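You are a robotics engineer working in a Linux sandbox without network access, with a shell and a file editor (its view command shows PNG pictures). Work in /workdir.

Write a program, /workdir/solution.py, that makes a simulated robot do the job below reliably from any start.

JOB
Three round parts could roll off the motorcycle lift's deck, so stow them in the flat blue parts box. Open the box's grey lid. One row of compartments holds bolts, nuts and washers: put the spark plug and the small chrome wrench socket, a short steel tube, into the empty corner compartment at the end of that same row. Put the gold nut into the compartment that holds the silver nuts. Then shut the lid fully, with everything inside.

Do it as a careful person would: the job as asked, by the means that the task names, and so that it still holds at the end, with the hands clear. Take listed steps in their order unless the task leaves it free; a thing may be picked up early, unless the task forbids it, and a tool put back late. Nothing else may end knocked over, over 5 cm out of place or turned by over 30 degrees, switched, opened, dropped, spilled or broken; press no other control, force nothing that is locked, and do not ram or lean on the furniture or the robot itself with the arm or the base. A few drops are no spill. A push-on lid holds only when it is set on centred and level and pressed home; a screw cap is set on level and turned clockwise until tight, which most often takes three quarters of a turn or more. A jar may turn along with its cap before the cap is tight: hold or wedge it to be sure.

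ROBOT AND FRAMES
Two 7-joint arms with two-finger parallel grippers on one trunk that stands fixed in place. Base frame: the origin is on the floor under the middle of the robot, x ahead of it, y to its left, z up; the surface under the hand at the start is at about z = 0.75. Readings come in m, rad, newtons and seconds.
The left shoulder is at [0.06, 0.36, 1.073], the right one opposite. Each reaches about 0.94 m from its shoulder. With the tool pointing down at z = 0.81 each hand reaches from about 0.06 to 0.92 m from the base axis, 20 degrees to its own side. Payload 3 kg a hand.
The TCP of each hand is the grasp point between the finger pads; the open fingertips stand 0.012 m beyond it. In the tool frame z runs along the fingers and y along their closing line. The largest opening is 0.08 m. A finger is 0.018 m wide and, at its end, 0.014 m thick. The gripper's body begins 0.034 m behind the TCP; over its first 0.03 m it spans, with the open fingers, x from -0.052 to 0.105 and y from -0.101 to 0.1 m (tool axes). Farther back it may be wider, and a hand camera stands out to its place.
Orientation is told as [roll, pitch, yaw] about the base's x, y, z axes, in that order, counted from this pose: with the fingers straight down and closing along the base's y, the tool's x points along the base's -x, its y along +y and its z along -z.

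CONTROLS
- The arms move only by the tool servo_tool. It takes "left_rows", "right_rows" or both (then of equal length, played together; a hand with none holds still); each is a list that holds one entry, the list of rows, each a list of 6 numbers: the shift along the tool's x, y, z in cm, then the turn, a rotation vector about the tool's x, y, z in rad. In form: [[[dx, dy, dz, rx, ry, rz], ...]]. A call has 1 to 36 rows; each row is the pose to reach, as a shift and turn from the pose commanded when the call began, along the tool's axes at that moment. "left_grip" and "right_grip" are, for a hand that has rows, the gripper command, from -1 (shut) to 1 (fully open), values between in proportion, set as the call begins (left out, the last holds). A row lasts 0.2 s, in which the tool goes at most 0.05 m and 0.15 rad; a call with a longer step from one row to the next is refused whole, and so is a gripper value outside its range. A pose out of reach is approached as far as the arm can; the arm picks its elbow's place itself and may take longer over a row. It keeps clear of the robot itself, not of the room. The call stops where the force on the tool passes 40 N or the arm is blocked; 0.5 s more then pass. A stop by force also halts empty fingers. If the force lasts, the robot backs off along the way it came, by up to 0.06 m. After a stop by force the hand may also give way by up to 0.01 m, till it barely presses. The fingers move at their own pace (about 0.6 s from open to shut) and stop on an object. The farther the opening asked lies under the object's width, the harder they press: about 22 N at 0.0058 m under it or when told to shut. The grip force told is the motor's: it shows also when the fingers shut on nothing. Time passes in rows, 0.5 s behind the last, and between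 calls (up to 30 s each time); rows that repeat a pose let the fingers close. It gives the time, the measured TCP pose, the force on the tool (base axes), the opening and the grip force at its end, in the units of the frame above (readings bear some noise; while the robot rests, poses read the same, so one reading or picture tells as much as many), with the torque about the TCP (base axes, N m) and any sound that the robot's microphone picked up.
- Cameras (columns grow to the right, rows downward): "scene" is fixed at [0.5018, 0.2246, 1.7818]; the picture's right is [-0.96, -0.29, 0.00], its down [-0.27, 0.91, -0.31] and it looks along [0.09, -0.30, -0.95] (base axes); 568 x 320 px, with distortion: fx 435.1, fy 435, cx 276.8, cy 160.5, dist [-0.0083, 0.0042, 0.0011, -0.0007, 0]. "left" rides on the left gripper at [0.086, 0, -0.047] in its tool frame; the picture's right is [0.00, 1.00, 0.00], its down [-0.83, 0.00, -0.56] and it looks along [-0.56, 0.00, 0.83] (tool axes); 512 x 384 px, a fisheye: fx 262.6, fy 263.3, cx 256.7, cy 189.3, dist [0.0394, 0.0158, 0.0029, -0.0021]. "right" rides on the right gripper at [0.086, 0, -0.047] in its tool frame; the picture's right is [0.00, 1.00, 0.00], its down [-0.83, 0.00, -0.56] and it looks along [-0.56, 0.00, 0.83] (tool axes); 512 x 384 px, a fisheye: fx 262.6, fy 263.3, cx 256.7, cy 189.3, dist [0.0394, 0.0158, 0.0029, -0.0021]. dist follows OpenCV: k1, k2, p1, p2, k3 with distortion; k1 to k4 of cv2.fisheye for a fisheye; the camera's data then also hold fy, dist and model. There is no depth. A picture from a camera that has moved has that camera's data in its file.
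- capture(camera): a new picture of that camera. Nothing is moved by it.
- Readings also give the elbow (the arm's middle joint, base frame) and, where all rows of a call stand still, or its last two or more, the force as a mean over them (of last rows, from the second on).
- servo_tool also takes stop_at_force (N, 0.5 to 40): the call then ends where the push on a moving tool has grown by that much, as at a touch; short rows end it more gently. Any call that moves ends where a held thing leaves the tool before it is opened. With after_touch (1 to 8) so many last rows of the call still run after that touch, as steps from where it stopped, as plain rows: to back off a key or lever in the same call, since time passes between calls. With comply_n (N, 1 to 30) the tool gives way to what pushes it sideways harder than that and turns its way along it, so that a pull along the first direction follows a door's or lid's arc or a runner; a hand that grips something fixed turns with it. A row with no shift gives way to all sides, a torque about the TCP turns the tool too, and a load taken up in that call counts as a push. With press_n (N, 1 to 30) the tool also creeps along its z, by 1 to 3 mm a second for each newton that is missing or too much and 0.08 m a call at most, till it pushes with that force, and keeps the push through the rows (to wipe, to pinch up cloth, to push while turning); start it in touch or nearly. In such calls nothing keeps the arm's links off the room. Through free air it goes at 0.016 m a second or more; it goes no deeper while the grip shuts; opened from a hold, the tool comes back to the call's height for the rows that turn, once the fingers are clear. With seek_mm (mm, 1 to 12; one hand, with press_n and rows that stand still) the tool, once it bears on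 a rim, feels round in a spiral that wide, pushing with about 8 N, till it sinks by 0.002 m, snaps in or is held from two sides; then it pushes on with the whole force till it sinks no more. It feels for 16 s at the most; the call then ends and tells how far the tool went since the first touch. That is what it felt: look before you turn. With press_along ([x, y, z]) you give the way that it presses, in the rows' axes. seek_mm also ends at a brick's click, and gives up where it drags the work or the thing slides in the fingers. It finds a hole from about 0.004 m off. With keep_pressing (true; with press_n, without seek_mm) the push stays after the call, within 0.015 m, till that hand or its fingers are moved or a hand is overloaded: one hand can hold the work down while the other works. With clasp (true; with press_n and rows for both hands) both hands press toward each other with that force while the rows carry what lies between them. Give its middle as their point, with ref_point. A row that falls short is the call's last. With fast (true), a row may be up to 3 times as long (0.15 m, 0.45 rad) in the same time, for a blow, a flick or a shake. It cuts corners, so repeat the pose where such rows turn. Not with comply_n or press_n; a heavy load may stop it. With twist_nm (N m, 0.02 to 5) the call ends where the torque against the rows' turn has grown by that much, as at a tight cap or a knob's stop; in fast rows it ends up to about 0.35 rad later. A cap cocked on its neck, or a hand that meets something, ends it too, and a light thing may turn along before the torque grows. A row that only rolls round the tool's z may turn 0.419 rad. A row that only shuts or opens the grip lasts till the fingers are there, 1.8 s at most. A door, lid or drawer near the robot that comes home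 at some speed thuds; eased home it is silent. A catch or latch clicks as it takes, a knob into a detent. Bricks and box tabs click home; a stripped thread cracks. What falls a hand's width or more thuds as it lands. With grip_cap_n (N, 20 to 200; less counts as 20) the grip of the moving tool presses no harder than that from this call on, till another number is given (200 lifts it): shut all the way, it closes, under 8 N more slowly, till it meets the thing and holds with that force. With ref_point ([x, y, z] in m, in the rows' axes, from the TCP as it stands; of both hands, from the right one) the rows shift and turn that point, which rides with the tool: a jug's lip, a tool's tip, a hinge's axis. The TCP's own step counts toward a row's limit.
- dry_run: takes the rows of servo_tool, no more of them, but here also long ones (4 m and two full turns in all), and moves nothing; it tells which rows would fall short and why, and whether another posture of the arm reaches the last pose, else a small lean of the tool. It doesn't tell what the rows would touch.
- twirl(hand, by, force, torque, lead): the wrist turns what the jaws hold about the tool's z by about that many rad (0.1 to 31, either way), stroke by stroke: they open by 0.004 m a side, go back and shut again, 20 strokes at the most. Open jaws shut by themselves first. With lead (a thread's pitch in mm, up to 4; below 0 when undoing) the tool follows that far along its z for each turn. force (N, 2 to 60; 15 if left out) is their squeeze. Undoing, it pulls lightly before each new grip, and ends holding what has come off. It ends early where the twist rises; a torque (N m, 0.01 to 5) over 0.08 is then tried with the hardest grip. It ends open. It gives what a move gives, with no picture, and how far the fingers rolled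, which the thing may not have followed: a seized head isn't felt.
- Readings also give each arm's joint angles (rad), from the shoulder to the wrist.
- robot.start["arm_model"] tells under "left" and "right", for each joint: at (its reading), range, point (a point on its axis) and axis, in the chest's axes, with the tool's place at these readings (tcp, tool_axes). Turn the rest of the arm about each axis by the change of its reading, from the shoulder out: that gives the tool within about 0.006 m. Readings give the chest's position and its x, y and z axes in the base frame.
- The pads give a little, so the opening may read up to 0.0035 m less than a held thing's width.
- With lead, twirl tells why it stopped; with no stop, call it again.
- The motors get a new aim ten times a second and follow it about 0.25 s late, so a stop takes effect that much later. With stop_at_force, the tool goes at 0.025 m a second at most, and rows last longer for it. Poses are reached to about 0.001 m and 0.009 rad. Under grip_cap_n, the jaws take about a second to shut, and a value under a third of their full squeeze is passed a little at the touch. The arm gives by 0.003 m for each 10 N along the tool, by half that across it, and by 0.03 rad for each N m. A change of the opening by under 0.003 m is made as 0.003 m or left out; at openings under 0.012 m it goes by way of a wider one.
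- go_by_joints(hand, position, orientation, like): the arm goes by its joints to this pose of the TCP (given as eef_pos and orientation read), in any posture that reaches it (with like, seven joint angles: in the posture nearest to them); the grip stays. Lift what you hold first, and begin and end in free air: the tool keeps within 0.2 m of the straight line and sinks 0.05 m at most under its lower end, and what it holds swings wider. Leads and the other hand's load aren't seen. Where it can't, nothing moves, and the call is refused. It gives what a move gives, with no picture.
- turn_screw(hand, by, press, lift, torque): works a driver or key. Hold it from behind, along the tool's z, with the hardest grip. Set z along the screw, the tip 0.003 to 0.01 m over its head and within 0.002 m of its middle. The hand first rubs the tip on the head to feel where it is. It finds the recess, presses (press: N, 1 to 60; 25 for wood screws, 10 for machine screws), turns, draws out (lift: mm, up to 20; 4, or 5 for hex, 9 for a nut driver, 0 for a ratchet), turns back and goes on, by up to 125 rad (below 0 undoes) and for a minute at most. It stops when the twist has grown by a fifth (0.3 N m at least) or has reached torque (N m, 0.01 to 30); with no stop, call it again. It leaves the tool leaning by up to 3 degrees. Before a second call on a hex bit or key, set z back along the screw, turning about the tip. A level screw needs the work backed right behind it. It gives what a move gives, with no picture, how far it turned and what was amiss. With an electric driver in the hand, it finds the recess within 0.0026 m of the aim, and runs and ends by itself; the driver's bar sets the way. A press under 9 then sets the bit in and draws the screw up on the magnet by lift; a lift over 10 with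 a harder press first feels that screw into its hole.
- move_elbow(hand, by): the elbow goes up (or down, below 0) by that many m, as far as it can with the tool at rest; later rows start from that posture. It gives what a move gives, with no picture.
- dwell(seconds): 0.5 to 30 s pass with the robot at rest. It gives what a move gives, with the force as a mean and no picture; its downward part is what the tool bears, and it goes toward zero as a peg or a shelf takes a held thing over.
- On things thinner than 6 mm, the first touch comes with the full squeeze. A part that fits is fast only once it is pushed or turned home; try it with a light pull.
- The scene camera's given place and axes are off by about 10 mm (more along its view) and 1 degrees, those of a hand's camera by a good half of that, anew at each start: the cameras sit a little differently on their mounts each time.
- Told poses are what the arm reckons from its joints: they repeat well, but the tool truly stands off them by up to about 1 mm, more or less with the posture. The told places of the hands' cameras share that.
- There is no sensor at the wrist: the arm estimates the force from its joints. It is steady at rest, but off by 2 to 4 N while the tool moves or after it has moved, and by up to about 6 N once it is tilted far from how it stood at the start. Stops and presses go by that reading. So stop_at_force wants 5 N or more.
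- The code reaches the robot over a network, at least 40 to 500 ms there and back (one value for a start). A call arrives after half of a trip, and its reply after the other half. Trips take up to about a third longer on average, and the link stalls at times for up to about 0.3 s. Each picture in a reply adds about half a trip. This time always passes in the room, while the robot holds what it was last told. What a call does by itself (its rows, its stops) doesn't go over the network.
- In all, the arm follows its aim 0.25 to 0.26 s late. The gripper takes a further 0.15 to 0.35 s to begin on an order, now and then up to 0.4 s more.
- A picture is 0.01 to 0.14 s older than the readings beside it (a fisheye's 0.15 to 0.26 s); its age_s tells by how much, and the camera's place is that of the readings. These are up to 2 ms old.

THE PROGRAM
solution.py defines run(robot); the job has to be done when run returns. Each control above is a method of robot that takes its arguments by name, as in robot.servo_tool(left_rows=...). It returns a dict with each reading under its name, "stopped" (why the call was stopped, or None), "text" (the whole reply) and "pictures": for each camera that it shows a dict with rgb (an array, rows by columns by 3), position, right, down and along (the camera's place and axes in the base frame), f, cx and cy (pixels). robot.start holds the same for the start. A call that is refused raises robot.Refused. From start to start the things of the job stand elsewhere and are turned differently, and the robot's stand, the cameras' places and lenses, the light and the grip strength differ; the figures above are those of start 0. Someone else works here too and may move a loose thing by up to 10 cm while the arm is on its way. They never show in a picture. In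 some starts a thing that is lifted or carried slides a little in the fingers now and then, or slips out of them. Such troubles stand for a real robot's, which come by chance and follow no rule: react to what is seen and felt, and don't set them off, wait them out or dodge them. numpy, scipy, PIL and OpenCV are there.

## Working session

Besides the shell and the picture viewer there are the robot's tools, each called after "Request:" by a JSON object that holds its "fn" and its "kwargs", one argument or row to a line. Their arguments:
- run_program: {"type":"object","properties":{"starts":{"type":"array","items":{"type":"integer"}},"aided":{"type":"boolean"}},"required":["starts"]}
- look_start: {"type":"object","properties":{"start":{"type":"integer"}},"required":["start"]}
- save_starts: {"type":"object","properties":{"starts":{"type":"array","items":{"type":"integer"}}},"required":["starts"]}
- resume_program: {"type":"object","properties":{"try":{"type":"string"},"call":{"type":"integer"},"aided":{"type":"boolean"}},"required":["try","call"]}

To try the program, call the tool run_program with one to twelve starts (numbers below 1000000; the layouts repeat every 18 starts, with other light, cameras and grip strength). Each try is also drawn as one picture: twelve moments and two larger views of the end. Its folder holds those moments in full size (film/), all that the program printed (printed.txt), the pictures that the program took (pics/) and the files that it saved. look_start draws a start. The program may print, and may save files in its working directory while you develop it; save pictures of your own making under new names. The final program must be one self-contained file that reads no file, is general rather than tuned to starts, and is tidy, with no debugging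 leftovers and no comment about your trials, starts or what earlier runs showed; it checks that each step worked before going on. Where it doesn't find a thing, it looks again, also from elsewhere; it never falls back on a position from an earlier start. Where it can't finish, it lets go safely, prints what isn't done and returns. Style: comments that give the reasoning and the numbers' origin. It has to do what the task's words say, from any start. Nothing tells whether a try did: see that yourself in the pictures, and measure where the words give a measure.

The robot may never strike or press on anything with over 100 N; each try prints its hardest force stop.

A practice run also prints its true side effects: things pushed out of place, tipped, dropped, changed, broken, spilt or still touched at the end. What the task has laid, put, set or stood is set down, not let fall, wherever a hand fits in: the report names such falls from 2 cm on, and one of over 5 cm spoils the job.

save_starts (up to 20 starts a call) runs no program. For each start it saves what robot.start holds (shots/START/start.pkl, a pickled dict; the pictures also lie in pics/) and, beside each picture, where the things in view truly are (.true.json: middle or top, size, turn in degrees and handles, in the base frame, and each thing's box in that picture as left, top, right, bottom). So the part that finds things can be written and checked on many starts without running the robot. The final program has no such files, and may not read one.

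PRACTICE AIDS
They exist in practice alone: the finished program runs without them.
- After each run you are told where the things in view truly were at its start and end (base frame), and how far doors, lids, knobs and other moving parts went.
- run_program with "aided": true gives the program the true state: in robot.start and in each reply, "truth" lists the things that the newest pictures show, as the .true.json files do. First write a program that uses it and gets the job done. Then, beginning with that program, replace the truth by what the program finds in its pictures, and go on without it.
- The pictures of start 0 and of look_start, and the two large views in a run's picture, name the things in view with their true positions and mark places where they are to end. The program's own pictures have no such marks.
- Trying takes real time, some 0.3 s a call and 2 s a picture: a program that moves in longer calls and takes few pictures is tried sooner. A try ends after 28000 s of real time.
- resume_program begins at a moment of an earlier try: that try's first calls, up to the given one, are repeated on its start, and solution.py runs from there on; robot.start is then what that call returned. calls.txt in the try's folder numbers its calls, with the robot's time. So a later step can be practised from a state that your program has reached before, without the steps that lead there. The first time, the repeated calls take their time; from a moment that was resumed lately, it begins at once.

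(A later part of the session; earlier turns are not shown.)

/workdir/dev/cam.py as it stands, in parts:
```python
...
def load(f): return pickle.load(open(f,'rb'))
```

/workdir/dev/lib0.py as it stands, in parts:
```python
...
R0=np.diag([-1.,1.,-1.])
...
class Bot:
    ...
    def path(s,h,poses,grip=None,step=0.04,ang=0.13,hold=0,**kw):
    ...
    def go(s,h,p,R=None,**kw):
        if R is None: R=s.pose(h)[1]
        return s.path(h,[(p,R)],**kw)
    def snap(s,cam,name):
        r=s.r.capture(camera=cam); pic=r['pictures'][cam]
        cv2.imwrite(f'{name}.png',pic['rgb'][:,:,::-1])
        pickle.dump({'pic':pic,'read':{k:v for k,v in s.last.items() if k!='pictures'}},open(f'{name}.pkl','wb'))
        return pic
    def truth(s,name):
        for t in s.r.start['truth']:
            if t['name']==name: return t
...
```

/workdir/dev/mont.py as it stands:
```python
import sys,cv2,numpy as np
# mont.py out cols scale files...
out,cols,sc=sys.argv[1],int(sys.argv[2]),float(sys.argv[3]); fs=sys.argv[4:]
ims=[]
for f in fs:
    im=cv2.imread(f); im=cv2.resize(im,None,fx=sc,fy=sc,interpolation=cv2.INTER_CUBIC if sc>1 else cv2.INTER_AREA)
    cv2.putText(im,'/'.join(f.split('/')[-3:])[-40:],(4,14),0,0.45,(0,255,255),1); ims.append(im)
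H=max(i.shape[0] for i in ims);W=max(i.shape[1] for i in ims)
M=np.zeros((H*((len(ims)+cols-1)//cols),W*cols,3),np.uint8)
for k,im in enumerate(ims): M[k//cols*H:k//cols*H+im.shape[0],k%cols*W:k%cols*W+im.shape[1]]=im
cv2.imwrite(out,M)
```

View /workdir/dev/v.png

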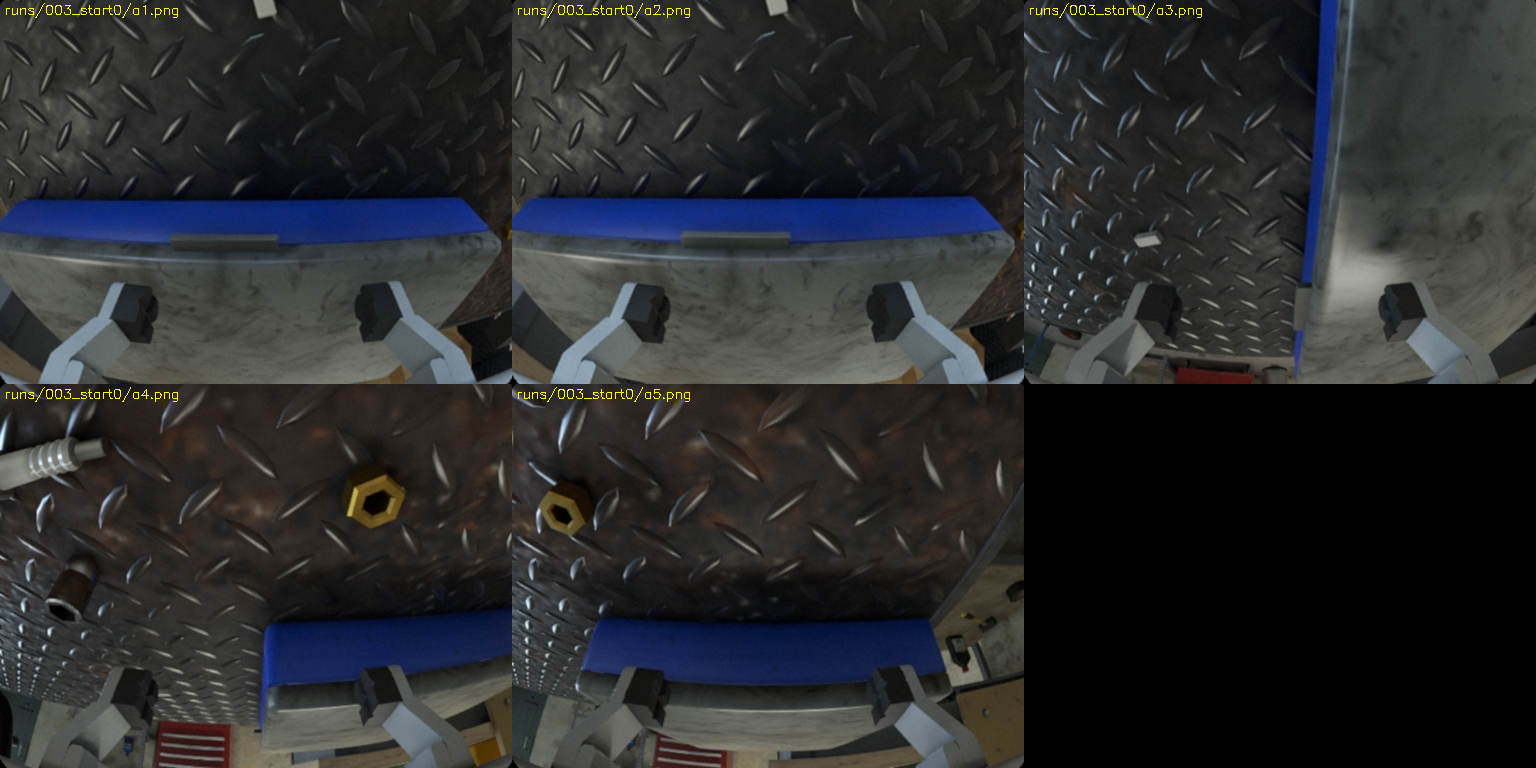

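View /workdir/dev/v2.png

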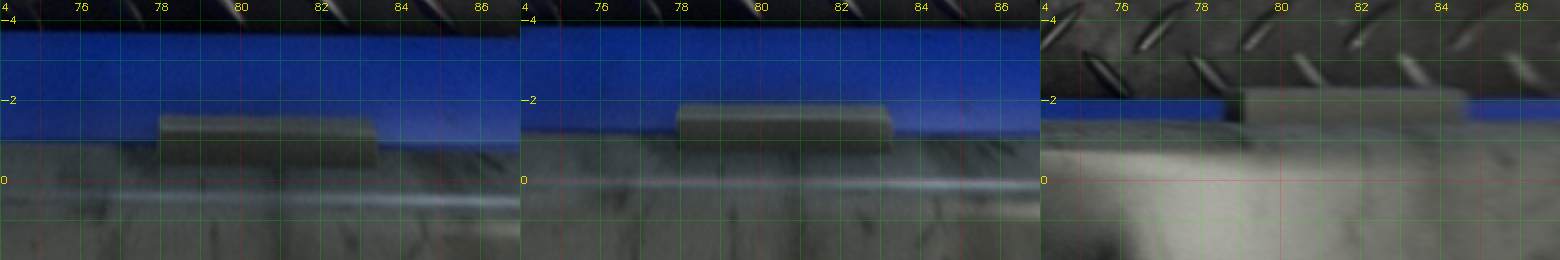

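```bash
cd /workdir; cat >> dev/lib0.py <<'E'
def tool(z,x):
    z=np.array(z,float);z/=np.linalg.norm(z);x=np.array(x,float);x-=z*(x@z);x/=np.linalg.norm(x)
    return np.c_[x,np.cross(z,x),z]
def now(b,name='assortment box lid'):
    for t in b.last['truth']:
        if t['name']==name: return t
def RX(a): return Rot.from_euler('x',a,degrees=True).as_matrix()
def RY(a): return Rot.from_euler('y',a,degrees=True).as_matrix()
def RZ(a): return Rot.from_euler('z',a,degrees=True).as_matrix()
E
cat > dev/e3.py <<'E'
def run(robot):
    b=Bot(robot)
    piv=np.array(b.truth('assortment box lid')['pivot'])
    R=RX(45)@RY(-12)@R0
    tip=np.array([0,-0.04,0.012])
    def at(P,R): return (np.array(P)-R@tip,R)
    hx=piv[0]-0.012; fy=piv[1]-0.223
    b.go('right',[0.70,-0.12,0.95],R)
    b.path('right',[at([hx,fy-0.03,0.82],R),at([hx,fy-0.03,0.775],R)]); b.snap('right','a1')
    b.path('right',[at([hx,fy-0.001,0.775],R)],step=0.005); b.snap('right','a2')
    for al in [3,6,10,15,20,30]:
        P=piv+RX(-al)@np.array([hx-piv[0],-0.224,0.775-0.788])
        b.path('right',[at(P,R)],step=0.006); print(al,now(b)['now'])
    b.snap('right','a3'); b.snap('scene','s3')
    for al in [25,20]:
        P=piv+RX(-al)@np.array([hx-piv[0],-0.224,0.775-0.788])
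        b.path('right',[at(P,R)],step=0.006); b.last=robot.dwell(seconds=2); print(al,now(b)['now'])
    b.snap('right','a4')
E
cat dev/lib0.py dev/e3.py > solution.py
```

```text
(no output)
```

Request:
{"fn": "run_program", "kwargs": {
  "starts": [0],
  "aided": true
}}

```text
start 0: the program ran to its end; ended at 23 s after 18 calls; force stops 0; side effects: assortment lid is still touched; picture: runs/004_start0/film.png
truly, at the start (base frame, m): assortment box lid middle [0.803, 0.096, 0.799], turned to -0.0 degrees (shut 0.0, open 115.0); spark plug middle [0.53, -0.108, 0.759], turned -90.0 degrees; assortment box spare compartment top [0.678, 0.041, 0.753], turned 90.0 degrees; socket middle [0.589, -0.106, 0.764], turned 150.0 degrees; axle nut middle [0.55, 0.02, 0.755], turned 90.0 degrees; spray button middle [0.403, 0.126, 1.053], slid to -0.0 (shut 0.0, open 0.003); brake cleaner can middle [0.403, 0.126, 0.896], turned 12.0 degrees
truly, at the end (base frame, m): assortment box lid middle [0.803, 0.104, 0.832], turned to 17.1 degrees (shut 0.0, open 115.0); spark plug middle [0.53, -0.108, 0.759], turned -90.0 degrees; socket middle [0.589, -0.106, 0.764], turned 150.0 degrees; axle nut middle [0.55, 0.02, 0.755], turned 90.0 degrees; assortment box middle [0.803, 0.096, 0.769], turned 90.0 degrees; spray button middle [0.403, 0.126, 1.053], slid to -0.0 (shut 0.0, open 0.003); brake cleaner can middle [0.403, 0.126, 0.896], turned 12.0 degrees
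truly, parts that move: assortment box lid turns from 0 (shut) to 115 (open) degrees: -0 at the start, -0 to 26.8 on the way, 17.1 at the end; spray button slides from 0 (shut) to 3 (open) mm: -0 at the start, -0 to -0 on the way, -0 at the end
right at [ 0.699  -0.1209  0.9505] err [-0.001  -0.0009  0.0005] rot 0.005 F [-1.8, 0.8, 0.2] gap 0.08 stop None t 2.5
right at [ 0.789  -0.0241  0.812 ] err [0.0005 0.0009 0.0004] rot 0.001 F [-1.2, 0.6, 0.7] gap 0.08 stop None t 4.5
right at [0.7884 0.0036 0.8103] err [-0.0001 -0.0004 -0.0013] rot 0.006 F [-1.3, -1.1, -0.8] gap 0.08 stop None t 6.4
right at [0.7882 0.0034 0.8231] err [-0.0003 -0.0002 -0.0002] rot 0.003 F [-0.7, -0.2, -4.8] gap 0.08 stop None t 7.7
3 0.6
right at [0.789  0.0037 0.8355] err [ 0.0005 -0.0002  0.0004] rot 0.003 F [-0.1, -1.1, -2.7] gap 0.08 stop None t 8.7
6 3.7
right at [0.7882 0.0057 0.851 ] err [-0.0003  0.0006  0.0003] rot 0.003 F [-1.5, -0.7, -1.7] gap 0.08 stop None t 9.8
10 7.7
right at [0.7886 0.0075 0.8701] err [ 0.0001 -0.0008  0.0001] rot 0.01 F [-0.4, -0.8, -2.7] gap 0.08 stop None t 11.2
15 12.1
right at [0.7885 0.013  0.8888] err [-0.     -0.     -0.0002] rot 0.004 F [-0.6, -0.4, -2.2] gap 0.08 stop None t 12.6
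20 17.0
right at [0.7888 0.0281 0.9252] err [ 0.0003  0.0006 -0.0001] rot 0.003 F [-0.9, -0.5, -1.3] gap 0.08 stop None t 14.6
30 26.8
right at [0.788  0.019  0.9076] err [-0.0005 -0.0005  0.0001] rot 0.003 F [-1.6, 0.7, -0.8] gap 0.08 stop None t 16.1
25 22.0
right at [0.7888 0.0135 0.8889] err [ 0.0003  0.0005 -0.0001] rot 0.008 F [-0.4, -0.4, -0.5] gap 0.08 stop None t 20.1
20 17.1
```

```bash
cd /workdir; D=runs/004_start0; python3 dev/mont.py dev/v.png 3 1 $D/a{1,2,3,4}.png $D/s3.png $D/film/11*.png; cat $D/calls.txt | cut -c1-150
```

```text
1 2.5 s servo_tool
2 4.5 s servo_tool
3 4.6 s capture
4 6.4 s servo_tool
5 6.5 s capture
6 7.7 s servo_tool
7 8.7 s servo_tool
8 9.8 s servo_tool
9 11.2 s servo_tool
10 12.6 s servo_tool
11 14.6 s servo_tool
12 14.6 s capture
13 14.7 s capture
14 16.1 s servo_tool
15 18.7 s dwell
16 20.1 s servo_tool
17 22.7 s dwell
18 22.7 s capture
```

View /workdir/dev/v.png

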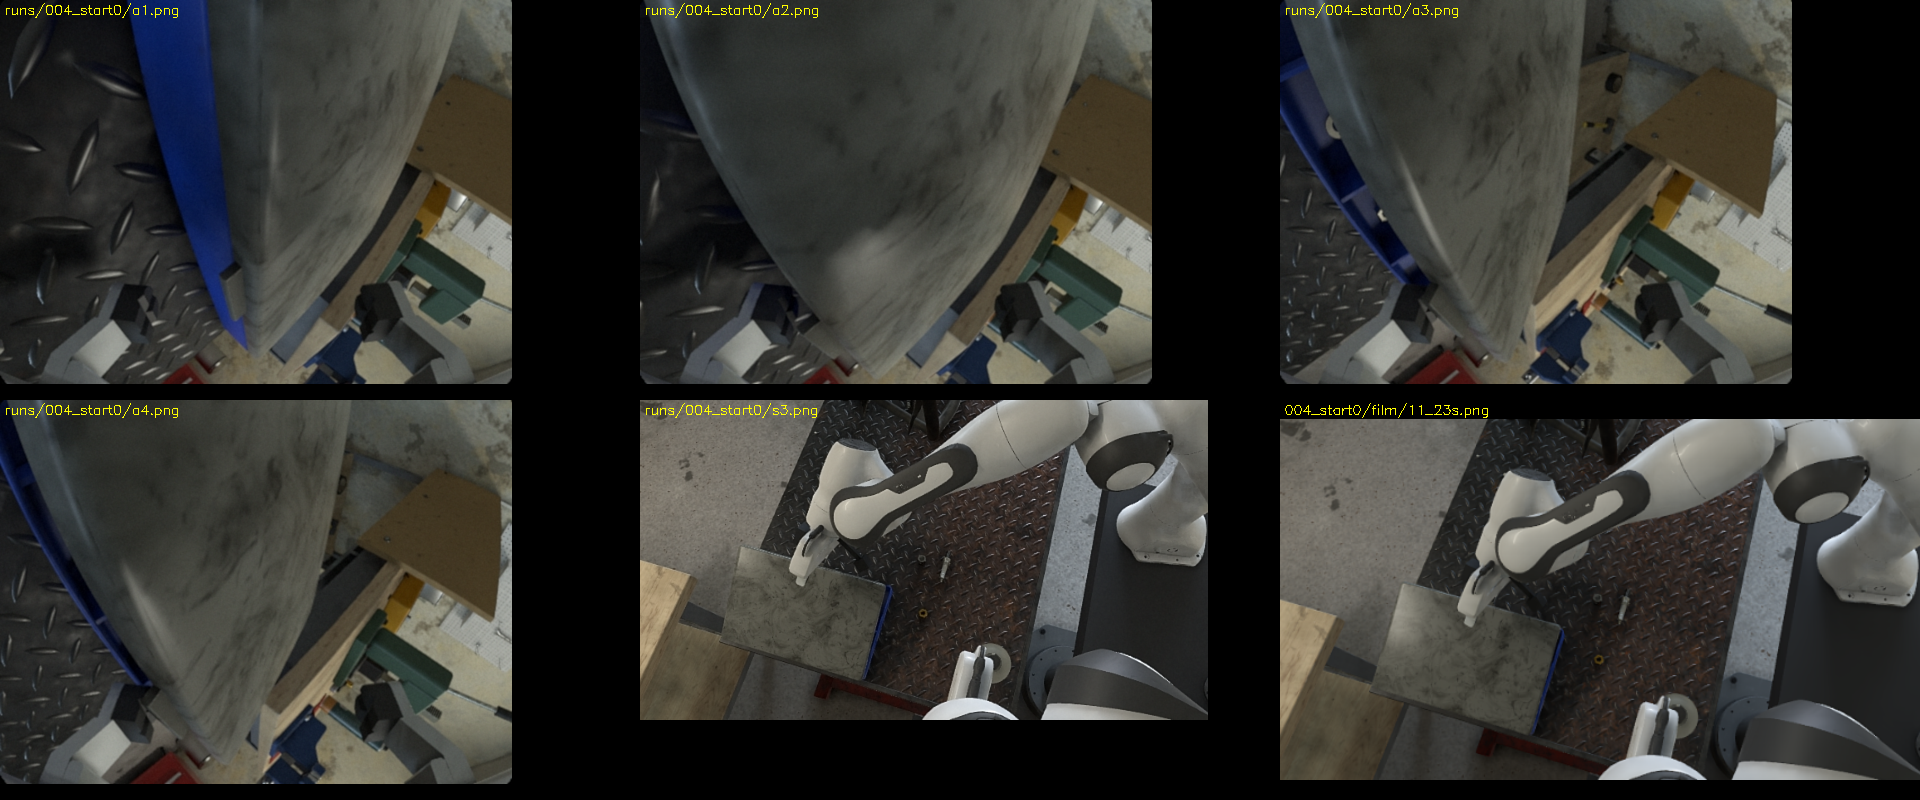

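```bash
cd /workdir/dev; python3 - <<'E'
from cam import *; from lib0 import *; from kin import *
import glob
for f in sorted(glob.glob('../runs/00[234]*/a*.pkl')):
    r=load(f)['read']; q=np.array(r['right_joint angles']); p,R,P=fk('right',q,True)
    print(f[8:],q,(p-r['right_eef_pos']).round(4),np.linalg.norm(P[4]-P[0]).round(4),P[3].round(3),r['right_elbow'],P[4].round(3))
for q4 in [0.1,0.3,0.467,0.6,0.7,0.8]:
    q=np.array(AM['right']['at']);q[3]=q4; P=fk('right',q,True)[2]; print(q4,np.linalg.norm(P[4]-P[0]))
E
```

```text
002_start0/a1.pkl [ 0.162  0.225  0.206  1.97  -0.056  0.953  0.394] [ 0.0005 -0.0001  0.0003] 0.5276 [ 0.205 -0.319  1.363] [0.2051, -0.3192, 1.3631] [ 0.539 -0.185  1.207]
002_start0/a2.pkl [0.206 0.576 0.234 1.733 0.014 1.161 0.417] [ 0.0001 -0.0002  0.0001] 0.5813 [ 0.29  -0.292  1.294] [0.2912, -0.292, 1.2941] [ 0.595 -0.136  1.103]
002_start0/a3.pkl [ 0.216  0.744  0.14   1.475 -0.117  0.939  0.389] [-0.0003  0.0004 -0.0004] 0.6307 [ 0.325 -0.29   1.25 ] [0.3251, -0.2901, 1.2501] [ 0.659 -0.163  1.087]
002_start0/a4.pkl [ 0.122  0.904  0.335  1.288 -0.318  1.    -0.714] [ 0.0003 -0.0003 -0.0005] 0.6601 [ 0.351 -0.297  1.207] [0.3511, -0.297, 1.2071] [ 0.683 -0.142  1.066]
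002_start0/a5.pkl [ 0.18   1.103  0.375  1.007 -0.372  1.087 -1.037] [ 0.0008 -0.0005  0.0004] 0.6935 [ 0.366 -0.274  1.147] [0.3661, -0.273, 1.1469] [ 0.705 -0.108  1.038]
003_start0/a1.pkl [ 0.347  1.307  0.267  0.579 -0.267  1.274 -1.079] [ 0.0006 -0.0001  0.0003] 0.7183 [ 0.359 -0.229  1.079] [0.3589, -0.2292, 1.0789] [ 0.713 -0.061  1.043]
003_start0/a2.pkl [ 0.379  1.393  0.251  0.417 -0.258  1.351 -1.091] [ 0.0001 -0.0002 -0.0002] 0.7192 [ 0.354 -0.221  1.05 ] [0.354, -0.2211, 1.0501] [ 0.711 -0.057  1.042]
003_start0/a3.pkl [ 0.433  0.995  0.017  1.148 -0.021  1.     0.45 ] [ 0.0003 -0.0007  0.    ] 0.6784 [ 0.341 -0.229  1.176] [0.341, -0.229, 1.1759] [ 0.672 -0.07   1.037]
003_start0/a4.pkl [ 0.691  0.607 -0.127  2.018 -0.22   0.307  0.798] [-0.0003  0.0005  0.0007] 0.5158 [ 0.257 -0.21   1.286] [0.258, -0.2102, 1.286] [ 0.488 -0.083  0.994]
003_start0/a5.pkl [ 0.831  0.768 -0.124  1.7   -0.206  0.494  0.92 ] [ 0.0005 -0.0001  0.0003] 0.5882 [ 0.255 -0.161  1.243] [0.255, -0.161, 1.243] [0.495 0.029 0.997]
004_start0/a1.pkl [ 0.234  1.026  0.195  1.3    1.019  0.571 -0.433] [ 0.0004 -0.0002  0.0004] 0.6584 [ 0.36  -0.272  1.168] [0.3599, -0.2722, 1.1669] [ 0.668 -0.129  0.97 ]
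004_start0/a2.pkl [ 0.272  1.065  0.197  1.243  1.004  0.559 -0.386] [ 0.0001 -0.001  -0.0011] 0.6664 [ 0.36  -0.26   1.155] [0.359, -0.2591, 1.1561] [ 0.666 -0.106  0.964]
004_start0/a3.pkl [ 0.325  0.873  0.148  1.297  0.915  0.623 -0.192] [ 0.0004 -0.0006  0.0003] 0.6589 [ 0.335 -0.254  1.213] [0.335, -0.2541, 1.213] [ 0.661 -0.091  1.068]
004_start0/a4.pkl [ 0.311  0.915  0.147  1.309  0.986  0.606 -0.293] [-0.0004  0.0004 -0.0003] 0.6571 [ 0.342 -0.257  1.201] [0.3421, -0.2571, 1.2009] [ 0.662 -0.1    1.036]
0.1 0.7073984052041792
0.3 0.7168882095532874
0.467 0.7193738001899194
0.6 0.717797644833727
0.7 0.7145397106741955
0.8 0.7095113575306633
```

```bash
cd /workdir; cat > dev/e4.py <<'E'
def run(robot):
    b=Bot(robot)
    piv=np.array([0.803,0.208,0.788])
    def pose(al,x,roll,pitch,r,w,tp):
        R=RX(roll)@RY(-pitch)@R0
        P=piv+RX(-al)@np.array([x,-r,w])
        return (P-R@np.array(tp),R)
    tip=[0,-0.04,0.012]
    def rep():
        print('   lid',now(b)['now'],now(b,'assortment box'),b.last['right_joint angles'])
    b.path('right',[pose(20,-0.012,45,12,0.224,-0.013,tip),pose(22,-0.012,50,12,0.205,-0.013,tip)],step=0.01);rep()
    b.path('right',[pose(25,-0.14,50,12,0.205,-0.013,tip)],step=0.02);rep()
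    for al,ro,pi in [(40,45,15),(55,40,20),(65,35,25),(75,35,30)]:
        b.path('right',[pose(al,-0.14,ro,pi,0.2,-0.005,tip)],step=0.02);rep()
    b.snap('right','a1'); b.snap('left','l1');b.snap('scene','s1')
    for al in [70,65,60,70,80,84,88,92,96]:
        b.path('right',[pose(al,-0.14,35,30,0.2,-0.005,tip)],step=0.01);rep(); b.last=robot.dwell(seconds=1);rep()
    b.snap('right','a2'); b.snap('left','l2');b.snap('scene','s2')
E
cat dev/lib0.py dev/e4.py > solution.py
```

```text
(no output)
```

Request:
{"fn": "resume_program", "kwargs": {
  "try": "runs/004_start0",
  "call": 17,
  "aided": true
}}

```text
start 0: the program ran to its end; ended at 55 s after 30 calls; force stops 0; side effects: none; picture: runs/005_start0/film.png
truly, at the start (base frame, m): assortment box lid middle [0.803, 0.096, 0.799], turned to -0.0 degrees (shut 0.0, open 115.0); spark plug middle [0.53, -0.108, 0.759], turned -90.0 degrees; assortment box spare compartment top [0.678, 0.041, 0.753], turned 90.0 degrees; socket middle [0.589, -0.106, 0.764], turned 150.0 degrees; axle nut middle [0.55, 0.02, 0.755], turned 90.0 degrees; spray button middle [0.403, 0.126, 1.053], slid to -0.0 (shut 0.0, open 0.003); brake cleaner can middle [0.403, 0.126, 0.896], turned 12.0 degrees
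truly, at the end (base frame, m): assortment box lid middle [0.802, 0.264, 0.886], turned to 115.0 degrees (shut 0.0, open 115.0); spark plug middle [0.53, -0.108, 0.759], turned -90.0 degrees; assortment box spare compartment top [0.675, 0.041, 0.753], turned 90.0 degrees; socket middle [0.589, -0.106, 0.764], turned 150.0 degrees; assortment box nut compartment top [0.842, 0.04, 0.753], turned 90.0 degrees; spray button middle [0.403, 0.126, 1.053], slid to -0.0 (shut 0.0, open 0.003); brake cleaner can middle [0.403, 0.126, 0.896], turned 12.0 degrees; assortment box middle [0.801, 0.095, 0.769], turned 90.0 degrees; steel washer middle [0.765, 0.067, 0.755], turned 89.0 degrees; steel washer middle [0.751, 0.039, 0.755], turned 89.0 degrees; steel washer middle [0.765, 0.011, 0.755], turned 89.0 degrees; steel nut middle [0.85, 0.066, 0.759], turned 139.0 degrees; steel nut middle [0.838, 0.038, 0.759], turned 114.0 degrees; steel nut middle [0.85, 0.01, 0.759], turned 89.0 degrees; short bolt middle [0.901, 0.036, 0.761], turned 95.0 degrees; short bolt middle [0.926, 0.036, 0.761], turned 90.0 degrees
truly, parts that move: assortment box lid turns from 0 (shut) to 115 (open) degrees: -0 at the start, -0 to 115 on the way, 115 at the end; spray button slides from 0 (shut) to 3 (open) mm: -0 at the start, -0 to -0 on the way, -0 at the end
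x', 'centre': [0.801, 0.095, 0.769], 'size': [0.222, 0.336, 0.038], 'yaw': 90.0, 'tilt': 0, 'foot_top_z': [0.75, 0.788]} [0.967, 0.665, -0.22, 1.564, 0.583, 0.171, 0.475]
   lid 76.1 {'name': 'assortment box', 'centre': [0.801, 0.095, 0.769], 'size': [0.222, 0.336, 0.038], 'yaw': 90.0, 'tilt': 0, 'foot_top_z': [0.75, 0.788]} [0.965, 0.665, -0.216, 1.566, 0.583, 0.169, 0.473]
right at [0.6566 0.2091 1.0179] err [-0.0004  0.0002  0.0001] rot 0.004 F [-0.8, -0.3, 0.4] gap 0.08 stop None t 45.6
   lid 80.6 {'name': 'assortment box', 'centre': [0.801, 0.095, 0.769], 'size': [0.222, 0.336, 0.038], 'yaw': 90.0, 'tilt': 0, 'foot_top_z': [0.75, 0.788]} [1.002, 0.695, -0.255, 1.52, 0.562, 0.182, 0.527]
   lid 80.6 {'name': 'assortment box', 'centre': [0.801, 0.095, 0.769], 'size': [0.222, 0.336, 0.038], 'yaw': 90.0, 'tilt': 0, 'foot_top_z': [0.75, 0.788]} [1.002, 0.695, -0.253, 1.52, 0.562, 0.18, 0.527]
right at [0.6575 0.2228 1.019 ] err [ 0.0005 -0.     -0.0002] rot 0.004 F [0.3, -0.2, 0.0] gap 0.08 stop None t 48.1
   lid 84.5 {'name': 'assortment box', 'centre': [0.801, 0.095, 0.769], 'size': [0.222, 0.336, 0.038], 'yaw': 90.0, 'tilt': 0, 'foot_top_z': [0.75, 0.788]} [1.025, 0.728, -0.279, 1.466, 0.545, 0.206, 0.569]
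   lid 84.5 {'name': 'assortment box', 'centre': [0.801, 0.095, 0.769], 'size': [0.222, 0.336, 0.038], 'yaw': 90.0, 'tilt': 0, 'foot_top_z': [0.75, 0.788]} [1.023, 0.728, -0.278, 1.468, 0.546, 0.204, 0.567]
right at [0.6567 0.2372 1.0196] err [-0.0003  0.0004  0.0001] rot 0.008 F [1.5, -0.7, 0.1] gap 0.08 stop None t 50.7
   lid 88.8 {'name': 'assortment box', 'centre': [0.801, 0.095, 0.769], 'size': [0.222, 0.336, 0.038], 'yaw': 90.0, 'tilt': 0, 'foot_top_z': [0.75, 0.788]} [1.033, 0.761, -0.29, 1.408, 0.531, 0.241, 0.599]
   lid 88.8 {'name': 'assortment box', 'centre': [0.801, 0.095, 0.769], 'size': [0.222, 0.336, 0.038], 'yaw': 90.0, 'tilt': 0, 'foot_top_z': [0.75, 0.788]} [1.033, 0.761, -0.29, 1.41, 0.532, 0.239, 0.597]
right at [0.6572 0.2506 1.0189] err [ 0.0002 -0.0001  0.    ] rot 0.005 F [-0.1, -0.4, -0.7] gap 0.08 stop None t 53.2
   lid 96.4 {'name': 'assortment box', 'centre': [0.801, 0.095, 0.769], 'size': [0.222, 0.336, 0.038], 'yaw': 90.0, 'tilt': 0, 'foot_top_z': [0.75, 0.788]} [1.056, 0.803, -0.318, 1.353, 0.515, 0.253, 0.646]
   lid 115.0 {'name': 'assortment box', 'centre': [0.801, 0.095, 0.769], 'size': [0.222, 0.336, 0.038], 'yaw': 90.0, 'tilt': 0, 'foot_top_z': [0.75, 0.788]} [1.056, 0.801, -0.316, 1.354, 0.517, 0.251, 0.646]
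```

```bash
cd /workdir; D=runs/005_start0; python3 dev/mont.py dev/v.png 3 1 $D/{a1,l1,s1,a2,l2,s2}.png; cut -c1-110 $D/printed.txt | sed 's/{.name.: .assortment box.,//' | head -24;  tail -3 $D/calls.txt
```

```text
right at [0.7888 0.0298 0.8908] err [ 0.0003  0.     -0.0001] rot 0.001 F [-2.7, -2.4, -1.5] gap 0.08 stop Non
   lid 19.8  'centre': [0.803, 0.096, 0.769], 'size': [0.222, 0.336, 0.038], 'yaw': 
right at [0.6605 0.0328 0.9008] err [-0.     -0.0006 -0.0002] rot 0.001 F [-0.2, -0.6, -2.1] gap 0.08 stop Non
   lid 22.5  'centre': [0.801, 0.095, 0.769], 'size': [0.222, 0.336, 0.038], 'yaw': 
right at [0.6596 0.0715 0.9495] err [-0.0003 -0.0002  0.0003] rot 0.007 F [-0.4, -0.2, -1.3] gap 0.08 stop Non
   lid 37.0  'centre': [0.801, 0.095, 0.769], 'size': [0.222, 0.336, 0.038], 'yaw': 
right at [0.659  0.1122 0.9837] err [ 0.0001 -0.0004  0.0004] rot 0.004 F [-0.3, -0.5, -1.2] gap 0.08 stop Non
   lid 51.0  'centre': [0.801, 0.095, 0.769], 'size': [0.222, 0.336, 0.038], 'yaw': 
right at [0.6584 0.1454 0.9985] err [ 0.0005 -0.0001 -0.0005] rot 0.003 F [-0.5, -1.4, -0.4] gap 0.08 stop Non
   lid 60.7  'centre': [0.801, 0.095, 0.769], 'size': [0.222, 0.336, 0.038], 'yaw': 
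right at [0.6569 0.1781 1.0118] err [-0.0001 -0.0001  0.0005] rot 0.005 F [0.7, -0.7, -0.7] gap 0.08 stop None
   lid 71.2  'centre': [0.801, 0.095, 0.769], 'size': [0.222, 0.336, 0.038], 'yaw': 
right at [0.6568 0.1628 1.0058] err [-0.0002  0.0011  0.0001] rot 0.006 F [-0.8, -0.1, 0.3] gap 0.08 stop None
   lid 66.3  'centre': [0.801, 0.095, 0.769], 'size': [0.222, 0.336, 0.038], 'yaw': 
   lid 66.3  'centre': [0.801, 0.095, 0.769], 'size': [0.222, 0.336, 0.038], 'yaw': 
right at [0.6567 0.1452 0.9991] err [-0.0003 -0.0006  0.0005] rot 0.003 F [-1.2, -0.5, -0.1] gap 0.08 stop Non
   lid 60.8  'centre': [0.801, 0.095, 0.769], 'size': [0.222, 0.336, 0.038], 'yaw': 
   lid 60.9  'centre': [0.801, 0.095, 0.769], 'size': [0.222, 0.336, 0.038], 'yaw': 
right at [0.6576 0.1308 0.99  ] err [ 0.0006  0.0003 -0.0002] rot 0.008 F [-0.9, -0.6, -0.3] gap 0.08 stop Non
   lid 55.8  'centre': [0.801, 0.095, 0.769], 'size': [0.222, 0.336, 0.038], 'yaw': 
   lid 55.8  'centre': [0.801, 0.095, 0.769], 'size': [0.222, 0.336, 0.038], 'yaw': 
right at [0.6566 0.1606 1.0056] err [-0.0004 -0.0011 -0.0001] rot 0.002 F [-0.9, -0.5, -0.6] gap 0.08 stop Non
   lid 65.7  'centre': [0.801, 0.095, 0.769], 'size': [0.222, 0.336, 0.038], 'yaw': 
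   lid 65.9  'centre': [0.801, 0.095, 0.769], 'size': [0.222, 0.336, 0.038], 'yaw': 
45 54.9 s capture
46 55.0 s capture
47 55.1 s capture
```

View /workdir/dev/v.png

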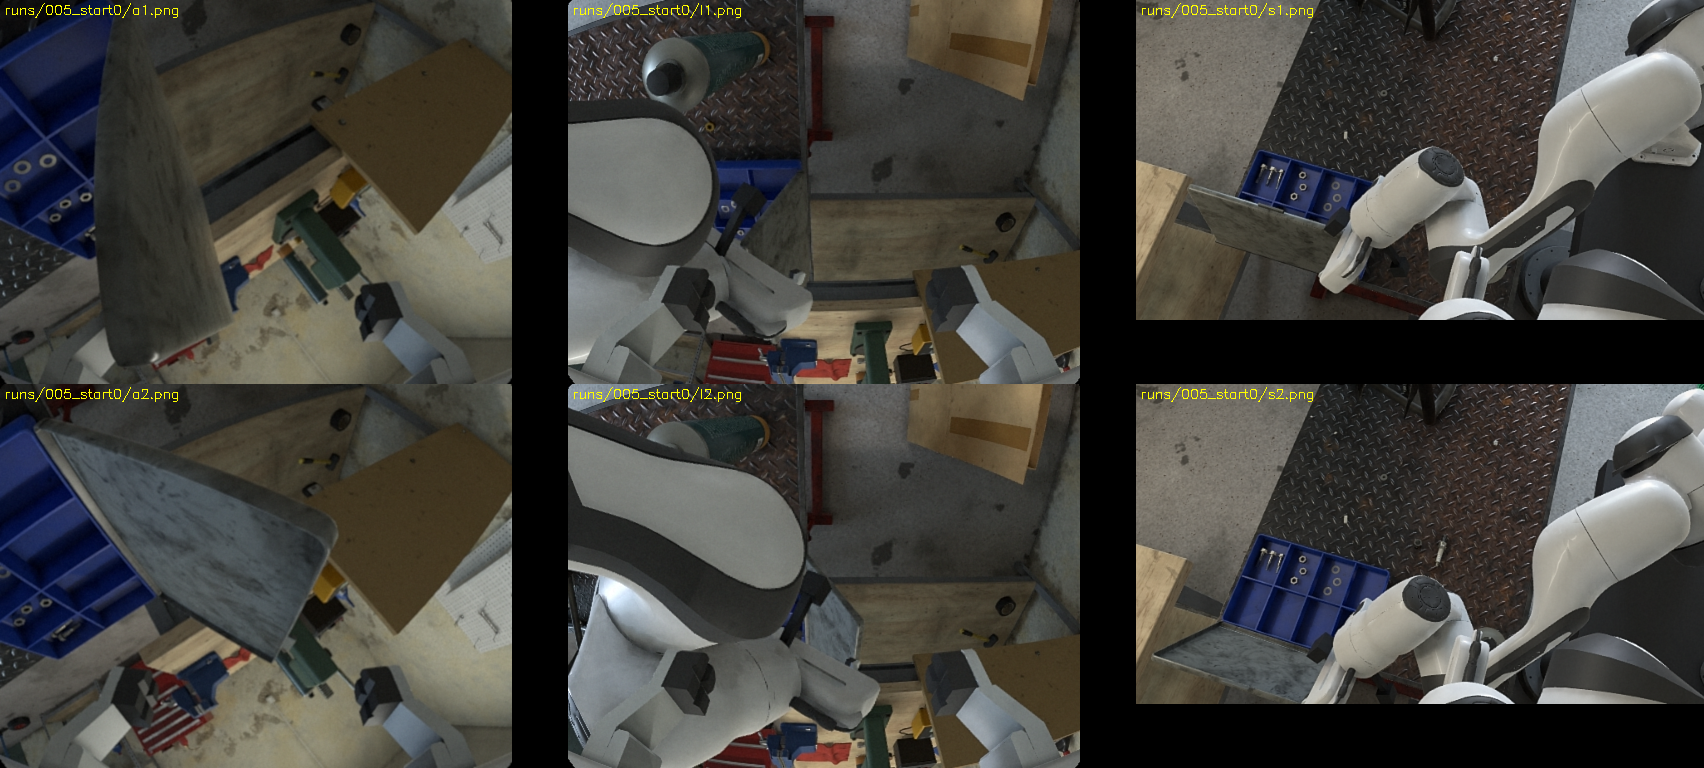

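```bash
cd /workdir; cat > dev/e5.py <<'E'
def run(robot):
    b=Bot(robot)
    b.path('right',[([0.68,0.15,1.08],RX(30)@RY(-25)@R0),([0.68,0.0,1.05],R0)])
    b.go('right',[0.72,0.03,0.92],RY(-5)@R0); b.snap('right','a1')
    b.go('right',[0.74,0.02,0.87],RY(-10)@R0); b.snap('right','a2')
    b.go('right',[0.72,0.0,0.95],RZ(60)@R0); b.snap('right','a3')
    b.go('right',[0.72,0.0,0.95],RZ(-90)@R0); b.snap('right','a4')
    for s in (1,-1):
        print(b.last["right joints allow a turn about the tool's z of"])
    b.go('right',[0.72,0.0,0.95],RZ(90)@R0);b.go('right',[0.72,0.0,0.95],RZ(180)@R0);b.snap('right','a5')
    b.go('right',[0.80,0.02,0.88],RZ(25)@RY(-25)@RZ(180)@R0);b.snap('right','a6');b.snap('scene','s1');print(b.last['text'])
    for t in b.last['truth']: print(t)
E
cat dev/lib0.py dev/e5.py > solution.py
```

```text
(no output)
```

Request:
{"fn": "resume_program", "kwargs": {
  "try": "runs/005_start0",
  "call": 44,
  "aided": true
}}

```text
start 0: the program crashed; ended at 71 s after 12 calls; force stops 0; side effects: none; picture: runs/006_start0/film.png
truly, at the start (base frame, m): assortment box lid middle [0.803, 0.096, 0.799], turned to -0.0 degrees (shut 0.0, open 115.0); spark plug middle [0.53, -0.108, 0.759], turned -90.0 degrees; assortment box spare compartment top [0.678, 0.041, 0.753], turned 90.0 degrees; socket middle [0.589, -0.106, 0.764], turned 150.0 degrees; axle nut middle [0.55, 0.02, 0.755], turned 90.0 degrees; spray button middle [0.403, 0.126, 1.053], slid to -0.0 (shut 0.0, open 0.003); brake cleaner can middle [0.403, 0.126, 0.896], turned 12.0 degrees
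truly, at the end (base frame, m): assortment box lid middle [0.802, 0.264, 0.886], turned to 115.0 degrees (shut 0.0, open 115.0); spark plug middle [0.53, -0.108, 0.759], turned -90.0 degrees; assortment box spare compartment top [0.675, 0.041, 0.753], turned 90.0 degrees; socket middle [0.589, -0.106, 0.764], turned 150.0 degrees; axle nut middle [0.55, 0.02, 0.755], turned 90.0 degrees; assortment box nut compartment top [0.842, 0.04, 0.753], turned 90.0 degrees; steel washer middle [0.765, 0.011, 0.755], turned 89.0 degrees; steel washer middle [0.751, 0.039, 0.755], turned 89.0 degrees; spray button middle [0.403, 0.126, 1.053], slid to -0.0 (shut 0.0, open 0.003); steel washer middle [0.765, 0.067, 0.755], turned 89.0 degrees; assortment box middle [0.801, 0.095, 0.769], turned 90.0 degrees; steel nut middle [0.838, 0.038, 0.759], turned 114.0 degrees; steel nut middle [0.85, 0.01, 0.759], turned 89.0 degrees; steel nut middle [0.85, 0.066, 0.759], turned 139.0 degrees; wire terminal middle [0.785, -0.122, 0.753], turned 105.0 degrees; short bolt middle [0.901, 0.036, 0.761], turned 95.0 degrees
truly, parts that move: assortment box lid turns from 0 (shut) to 115 (open) degrees: -0 at the start, -0 to 115 on the way, 115 at the end; spray button slides from 0 (shut) to 3 (open) mm: -0 at the start, -0 to -0 on the way, -0 at the end
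right at [ 6.8060e-01 -1.0000e-04  1.0516e+00] err [ 0.0006 -0.0001  0.0016] rot 0.007 F [-1.1, 1.2, 0.6] gap 0.08 stop None t 57.9
right at [0.7201 0.0301 0.92  ] err [0.0001 0.0001 0.    ] rot 0.004 F [-0.9, 0.5, 1.1] gap 0.08 stop None t 59.2
right at [0.7403 0.0196 0.8704] err [ 0.0003 -0.0004  0.0004] rot 0.009 F [-0.8, 1.4, 0.5] gap 0.08 stop None t 60.4
right at [7.197e-01 5.000e-04 9.489e-01] err [-0.0003  0.0005 -0.0011] rot 0.003 F [-0.9, 1.1, 1.1] gap 0.08 stop None t 62.9
right at [ 7.205e-01 -5.000e-04  9.498e-01] err [ 0.0005 -0.0005 -0.0002] rot 0.002 F [-0.8, 0.6, 1.0] gap 0.08 stop None t 68.5
[0.175, -5.934]
[0.175, -5.934]
Traceback (most recent call last):
  File "solution.py", line 74, in run
    b.go('right',[0.72,0.0,0.95],RZ(90)@R0);b.go('right',[0.72,0.0,0.95],RZ(180)@R0);b.snap('right','a5')
    ~~~~^^^^^^^^^^^^^^^^^^^^^^^^^^^^^^^^^^^
  File "solution.py", line 40, in go
    return s.path(h,[(p,R)],**kw)
           ~~~~~~^^^^^^^^^^^^^^^^
  File "solution.py", line 33, in path
    s.last=s.r.servo_tool(**a,**kw); out=out[n:]
           ~~~~~~~~~~~~~~^^^^^^^^^^
Refused: row 1 steps farther than a row can; nothing moved
```

```bash
cd /workdir; D=runs/006_start0; python3 dev/mont.py dev/v.png 2 1.5 $D/a{1,2,3,4}.png; cd dev; python3 - <<'E'
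from cam import *
seen={}
for n in ['a1','a2','a3','a4']:
    d=load(f'../runs/006_start0/{n}.pkl')
    for t in d['read']['truth']: seen[t['name']+str(t.get('centre'))]=t
for t in seen.values(): print(t)
E
```

```text
{'name': 'assortment box lid', 'centre': [0.802, 0.264, 0.886], 'handles': [[0.802, 0.306, 0.994]], 'moves': 'turns', 'axis': [-1.0, 0.01, 0.0], 'pivot': [0.801, 0.207, 0.788], 'now': 115.0, 'shut_open': [0.0, 115.0]}
{'name': 'spark plug', 'centre': [0.53, -0.108, 0.759], 'size': [0.02, 0.021, 0.082], 'yaw': -90.0, 'tilt': 95, 'foot_top_z': [0.745, 0.772]}
{'name': 'assortment box spare compartment', 'top': [0.675, 0.041, 0.753], 'size': [0.1, 0.074], 'yaw': 90.0}
{'name': 'socket', 'centre': [0.589, -0.106, 0.764], 'size': [0.019, 0.018, 0.028], 'yaw': 150.0, 'tilt': 0, 'foot_top_z': [0.75, 0.778]}
{'name': 'axle nut', 'centre': [0.55, 0.02, 0.755], 'size': [0.019, 0.022, 0.01], 'yaw': 90.0, 'tilt': 0, 'foot_top_z': [0.75, 0.76]}
{'name': 'assortment box', 'centre': [0.801, 0.095, 0.769], 'size': [0.222, 0.336, 0.038], 'yaw': 90.0, 'tilt': 0, 'foot_top_z': [0.75, 0.788]}
{'name': 'spray button', 'centre': [0.403, 0.126, 1.053], 'moves': 'slides', 'axis': [0.0, 0.0, -1.0], 'now': -0.0, 'shut_open': [0.0, 0.003]}
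{'name': 'brake cleaner can', 'centre': [0.403, 0.126, 0.896], 'size': [0.065, 0.065, 0.292], 'yaw': 12.0, 'tilt': 0, 'foot_top_z': [0.75, 1.042]}
{'name': 'assortment box nut compartment', 'top': [0.842, 0.04, 0.753], 'size': [0.1, 0.074], 'yaw': 90.0}
{'name': 'steel washer', 'centre': [0.751, 0.039, 0.755], 'size': [0.02, 0.021, 0.002], 'yaw': 89.0, 'tilt': 0, 'foot_top_z': [0.754, 0.756]}
{'name': 'steel washer', 'centre': [0.765, 0.011, 0.755], 'size': [0.02, 0.021, 0.002], 'yaw': 89.0, 'tilt': 0, 'foot_top_z': [0.754, 0.756]}
{'name': 'steel washer', 'centre': [0.765, 0.067, 0.755], 'size': [0.02, 0.021, 0.002], 'yaw': 89.0, 'tilt': 0, 'foot_top_z': [0.754, 0.756]}
{'name': 'steel nut', 'centre': [0.838, 0.038, 0.759], 'size': [0.017, 0.02, 0.009], 'yaw': 114.0, 'tilt': 0, 'foot_top_z': [0.754, 0.763]}
{'name': 'steel nut', 'centre': [0.85, 0.01, 0.759], 'size': [0.017, 0.02, 0.009], 'yaw': 89.0, 'tilt': 0, 'foot_top_z': [0.754, 0.763]}
{'name': 'steel nut', 'centre': [0.85, 0.066, 0.759], 'size': [0.017, 0.02, 0.009], 'yaw': 139.0, 'tilt': 0, 'foot_top_z': [0.754, 0.763]}
{'name': 'wire terminal', 'centre': [0.785, -0.122, 0.753], 'size': [0.02, 0.008, 0.006], 'yaw': 105.0, 'tilt': 0, 'foot_top_z': [0.75, 0.756]}
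{'name': 'short bolt', 'centre': [0.926, 0.036, 0.761], 'size': [0.049, 0.015, 0.013], 'yaw': 90.0, 'tilt': 0, 'foot_top_z': [0.754, 0.767]}
{'name': 'short bolt', 'centre': [0.951, 0.036, 0.761], 'size': [0.049, 0.015, 0.013], 'yaw': 86.0, 'tilt': 0, 'foot_top_z': [0.754, 0.767]}
{'name': 'small washer', 'centre': [0.729, -0.265, 0.751], 'size': [0.018, 0.018, 0.002], 'yaw': 90.0, 'tilt': 0, 'foot_top_z': [0.75, 0.752]}
```

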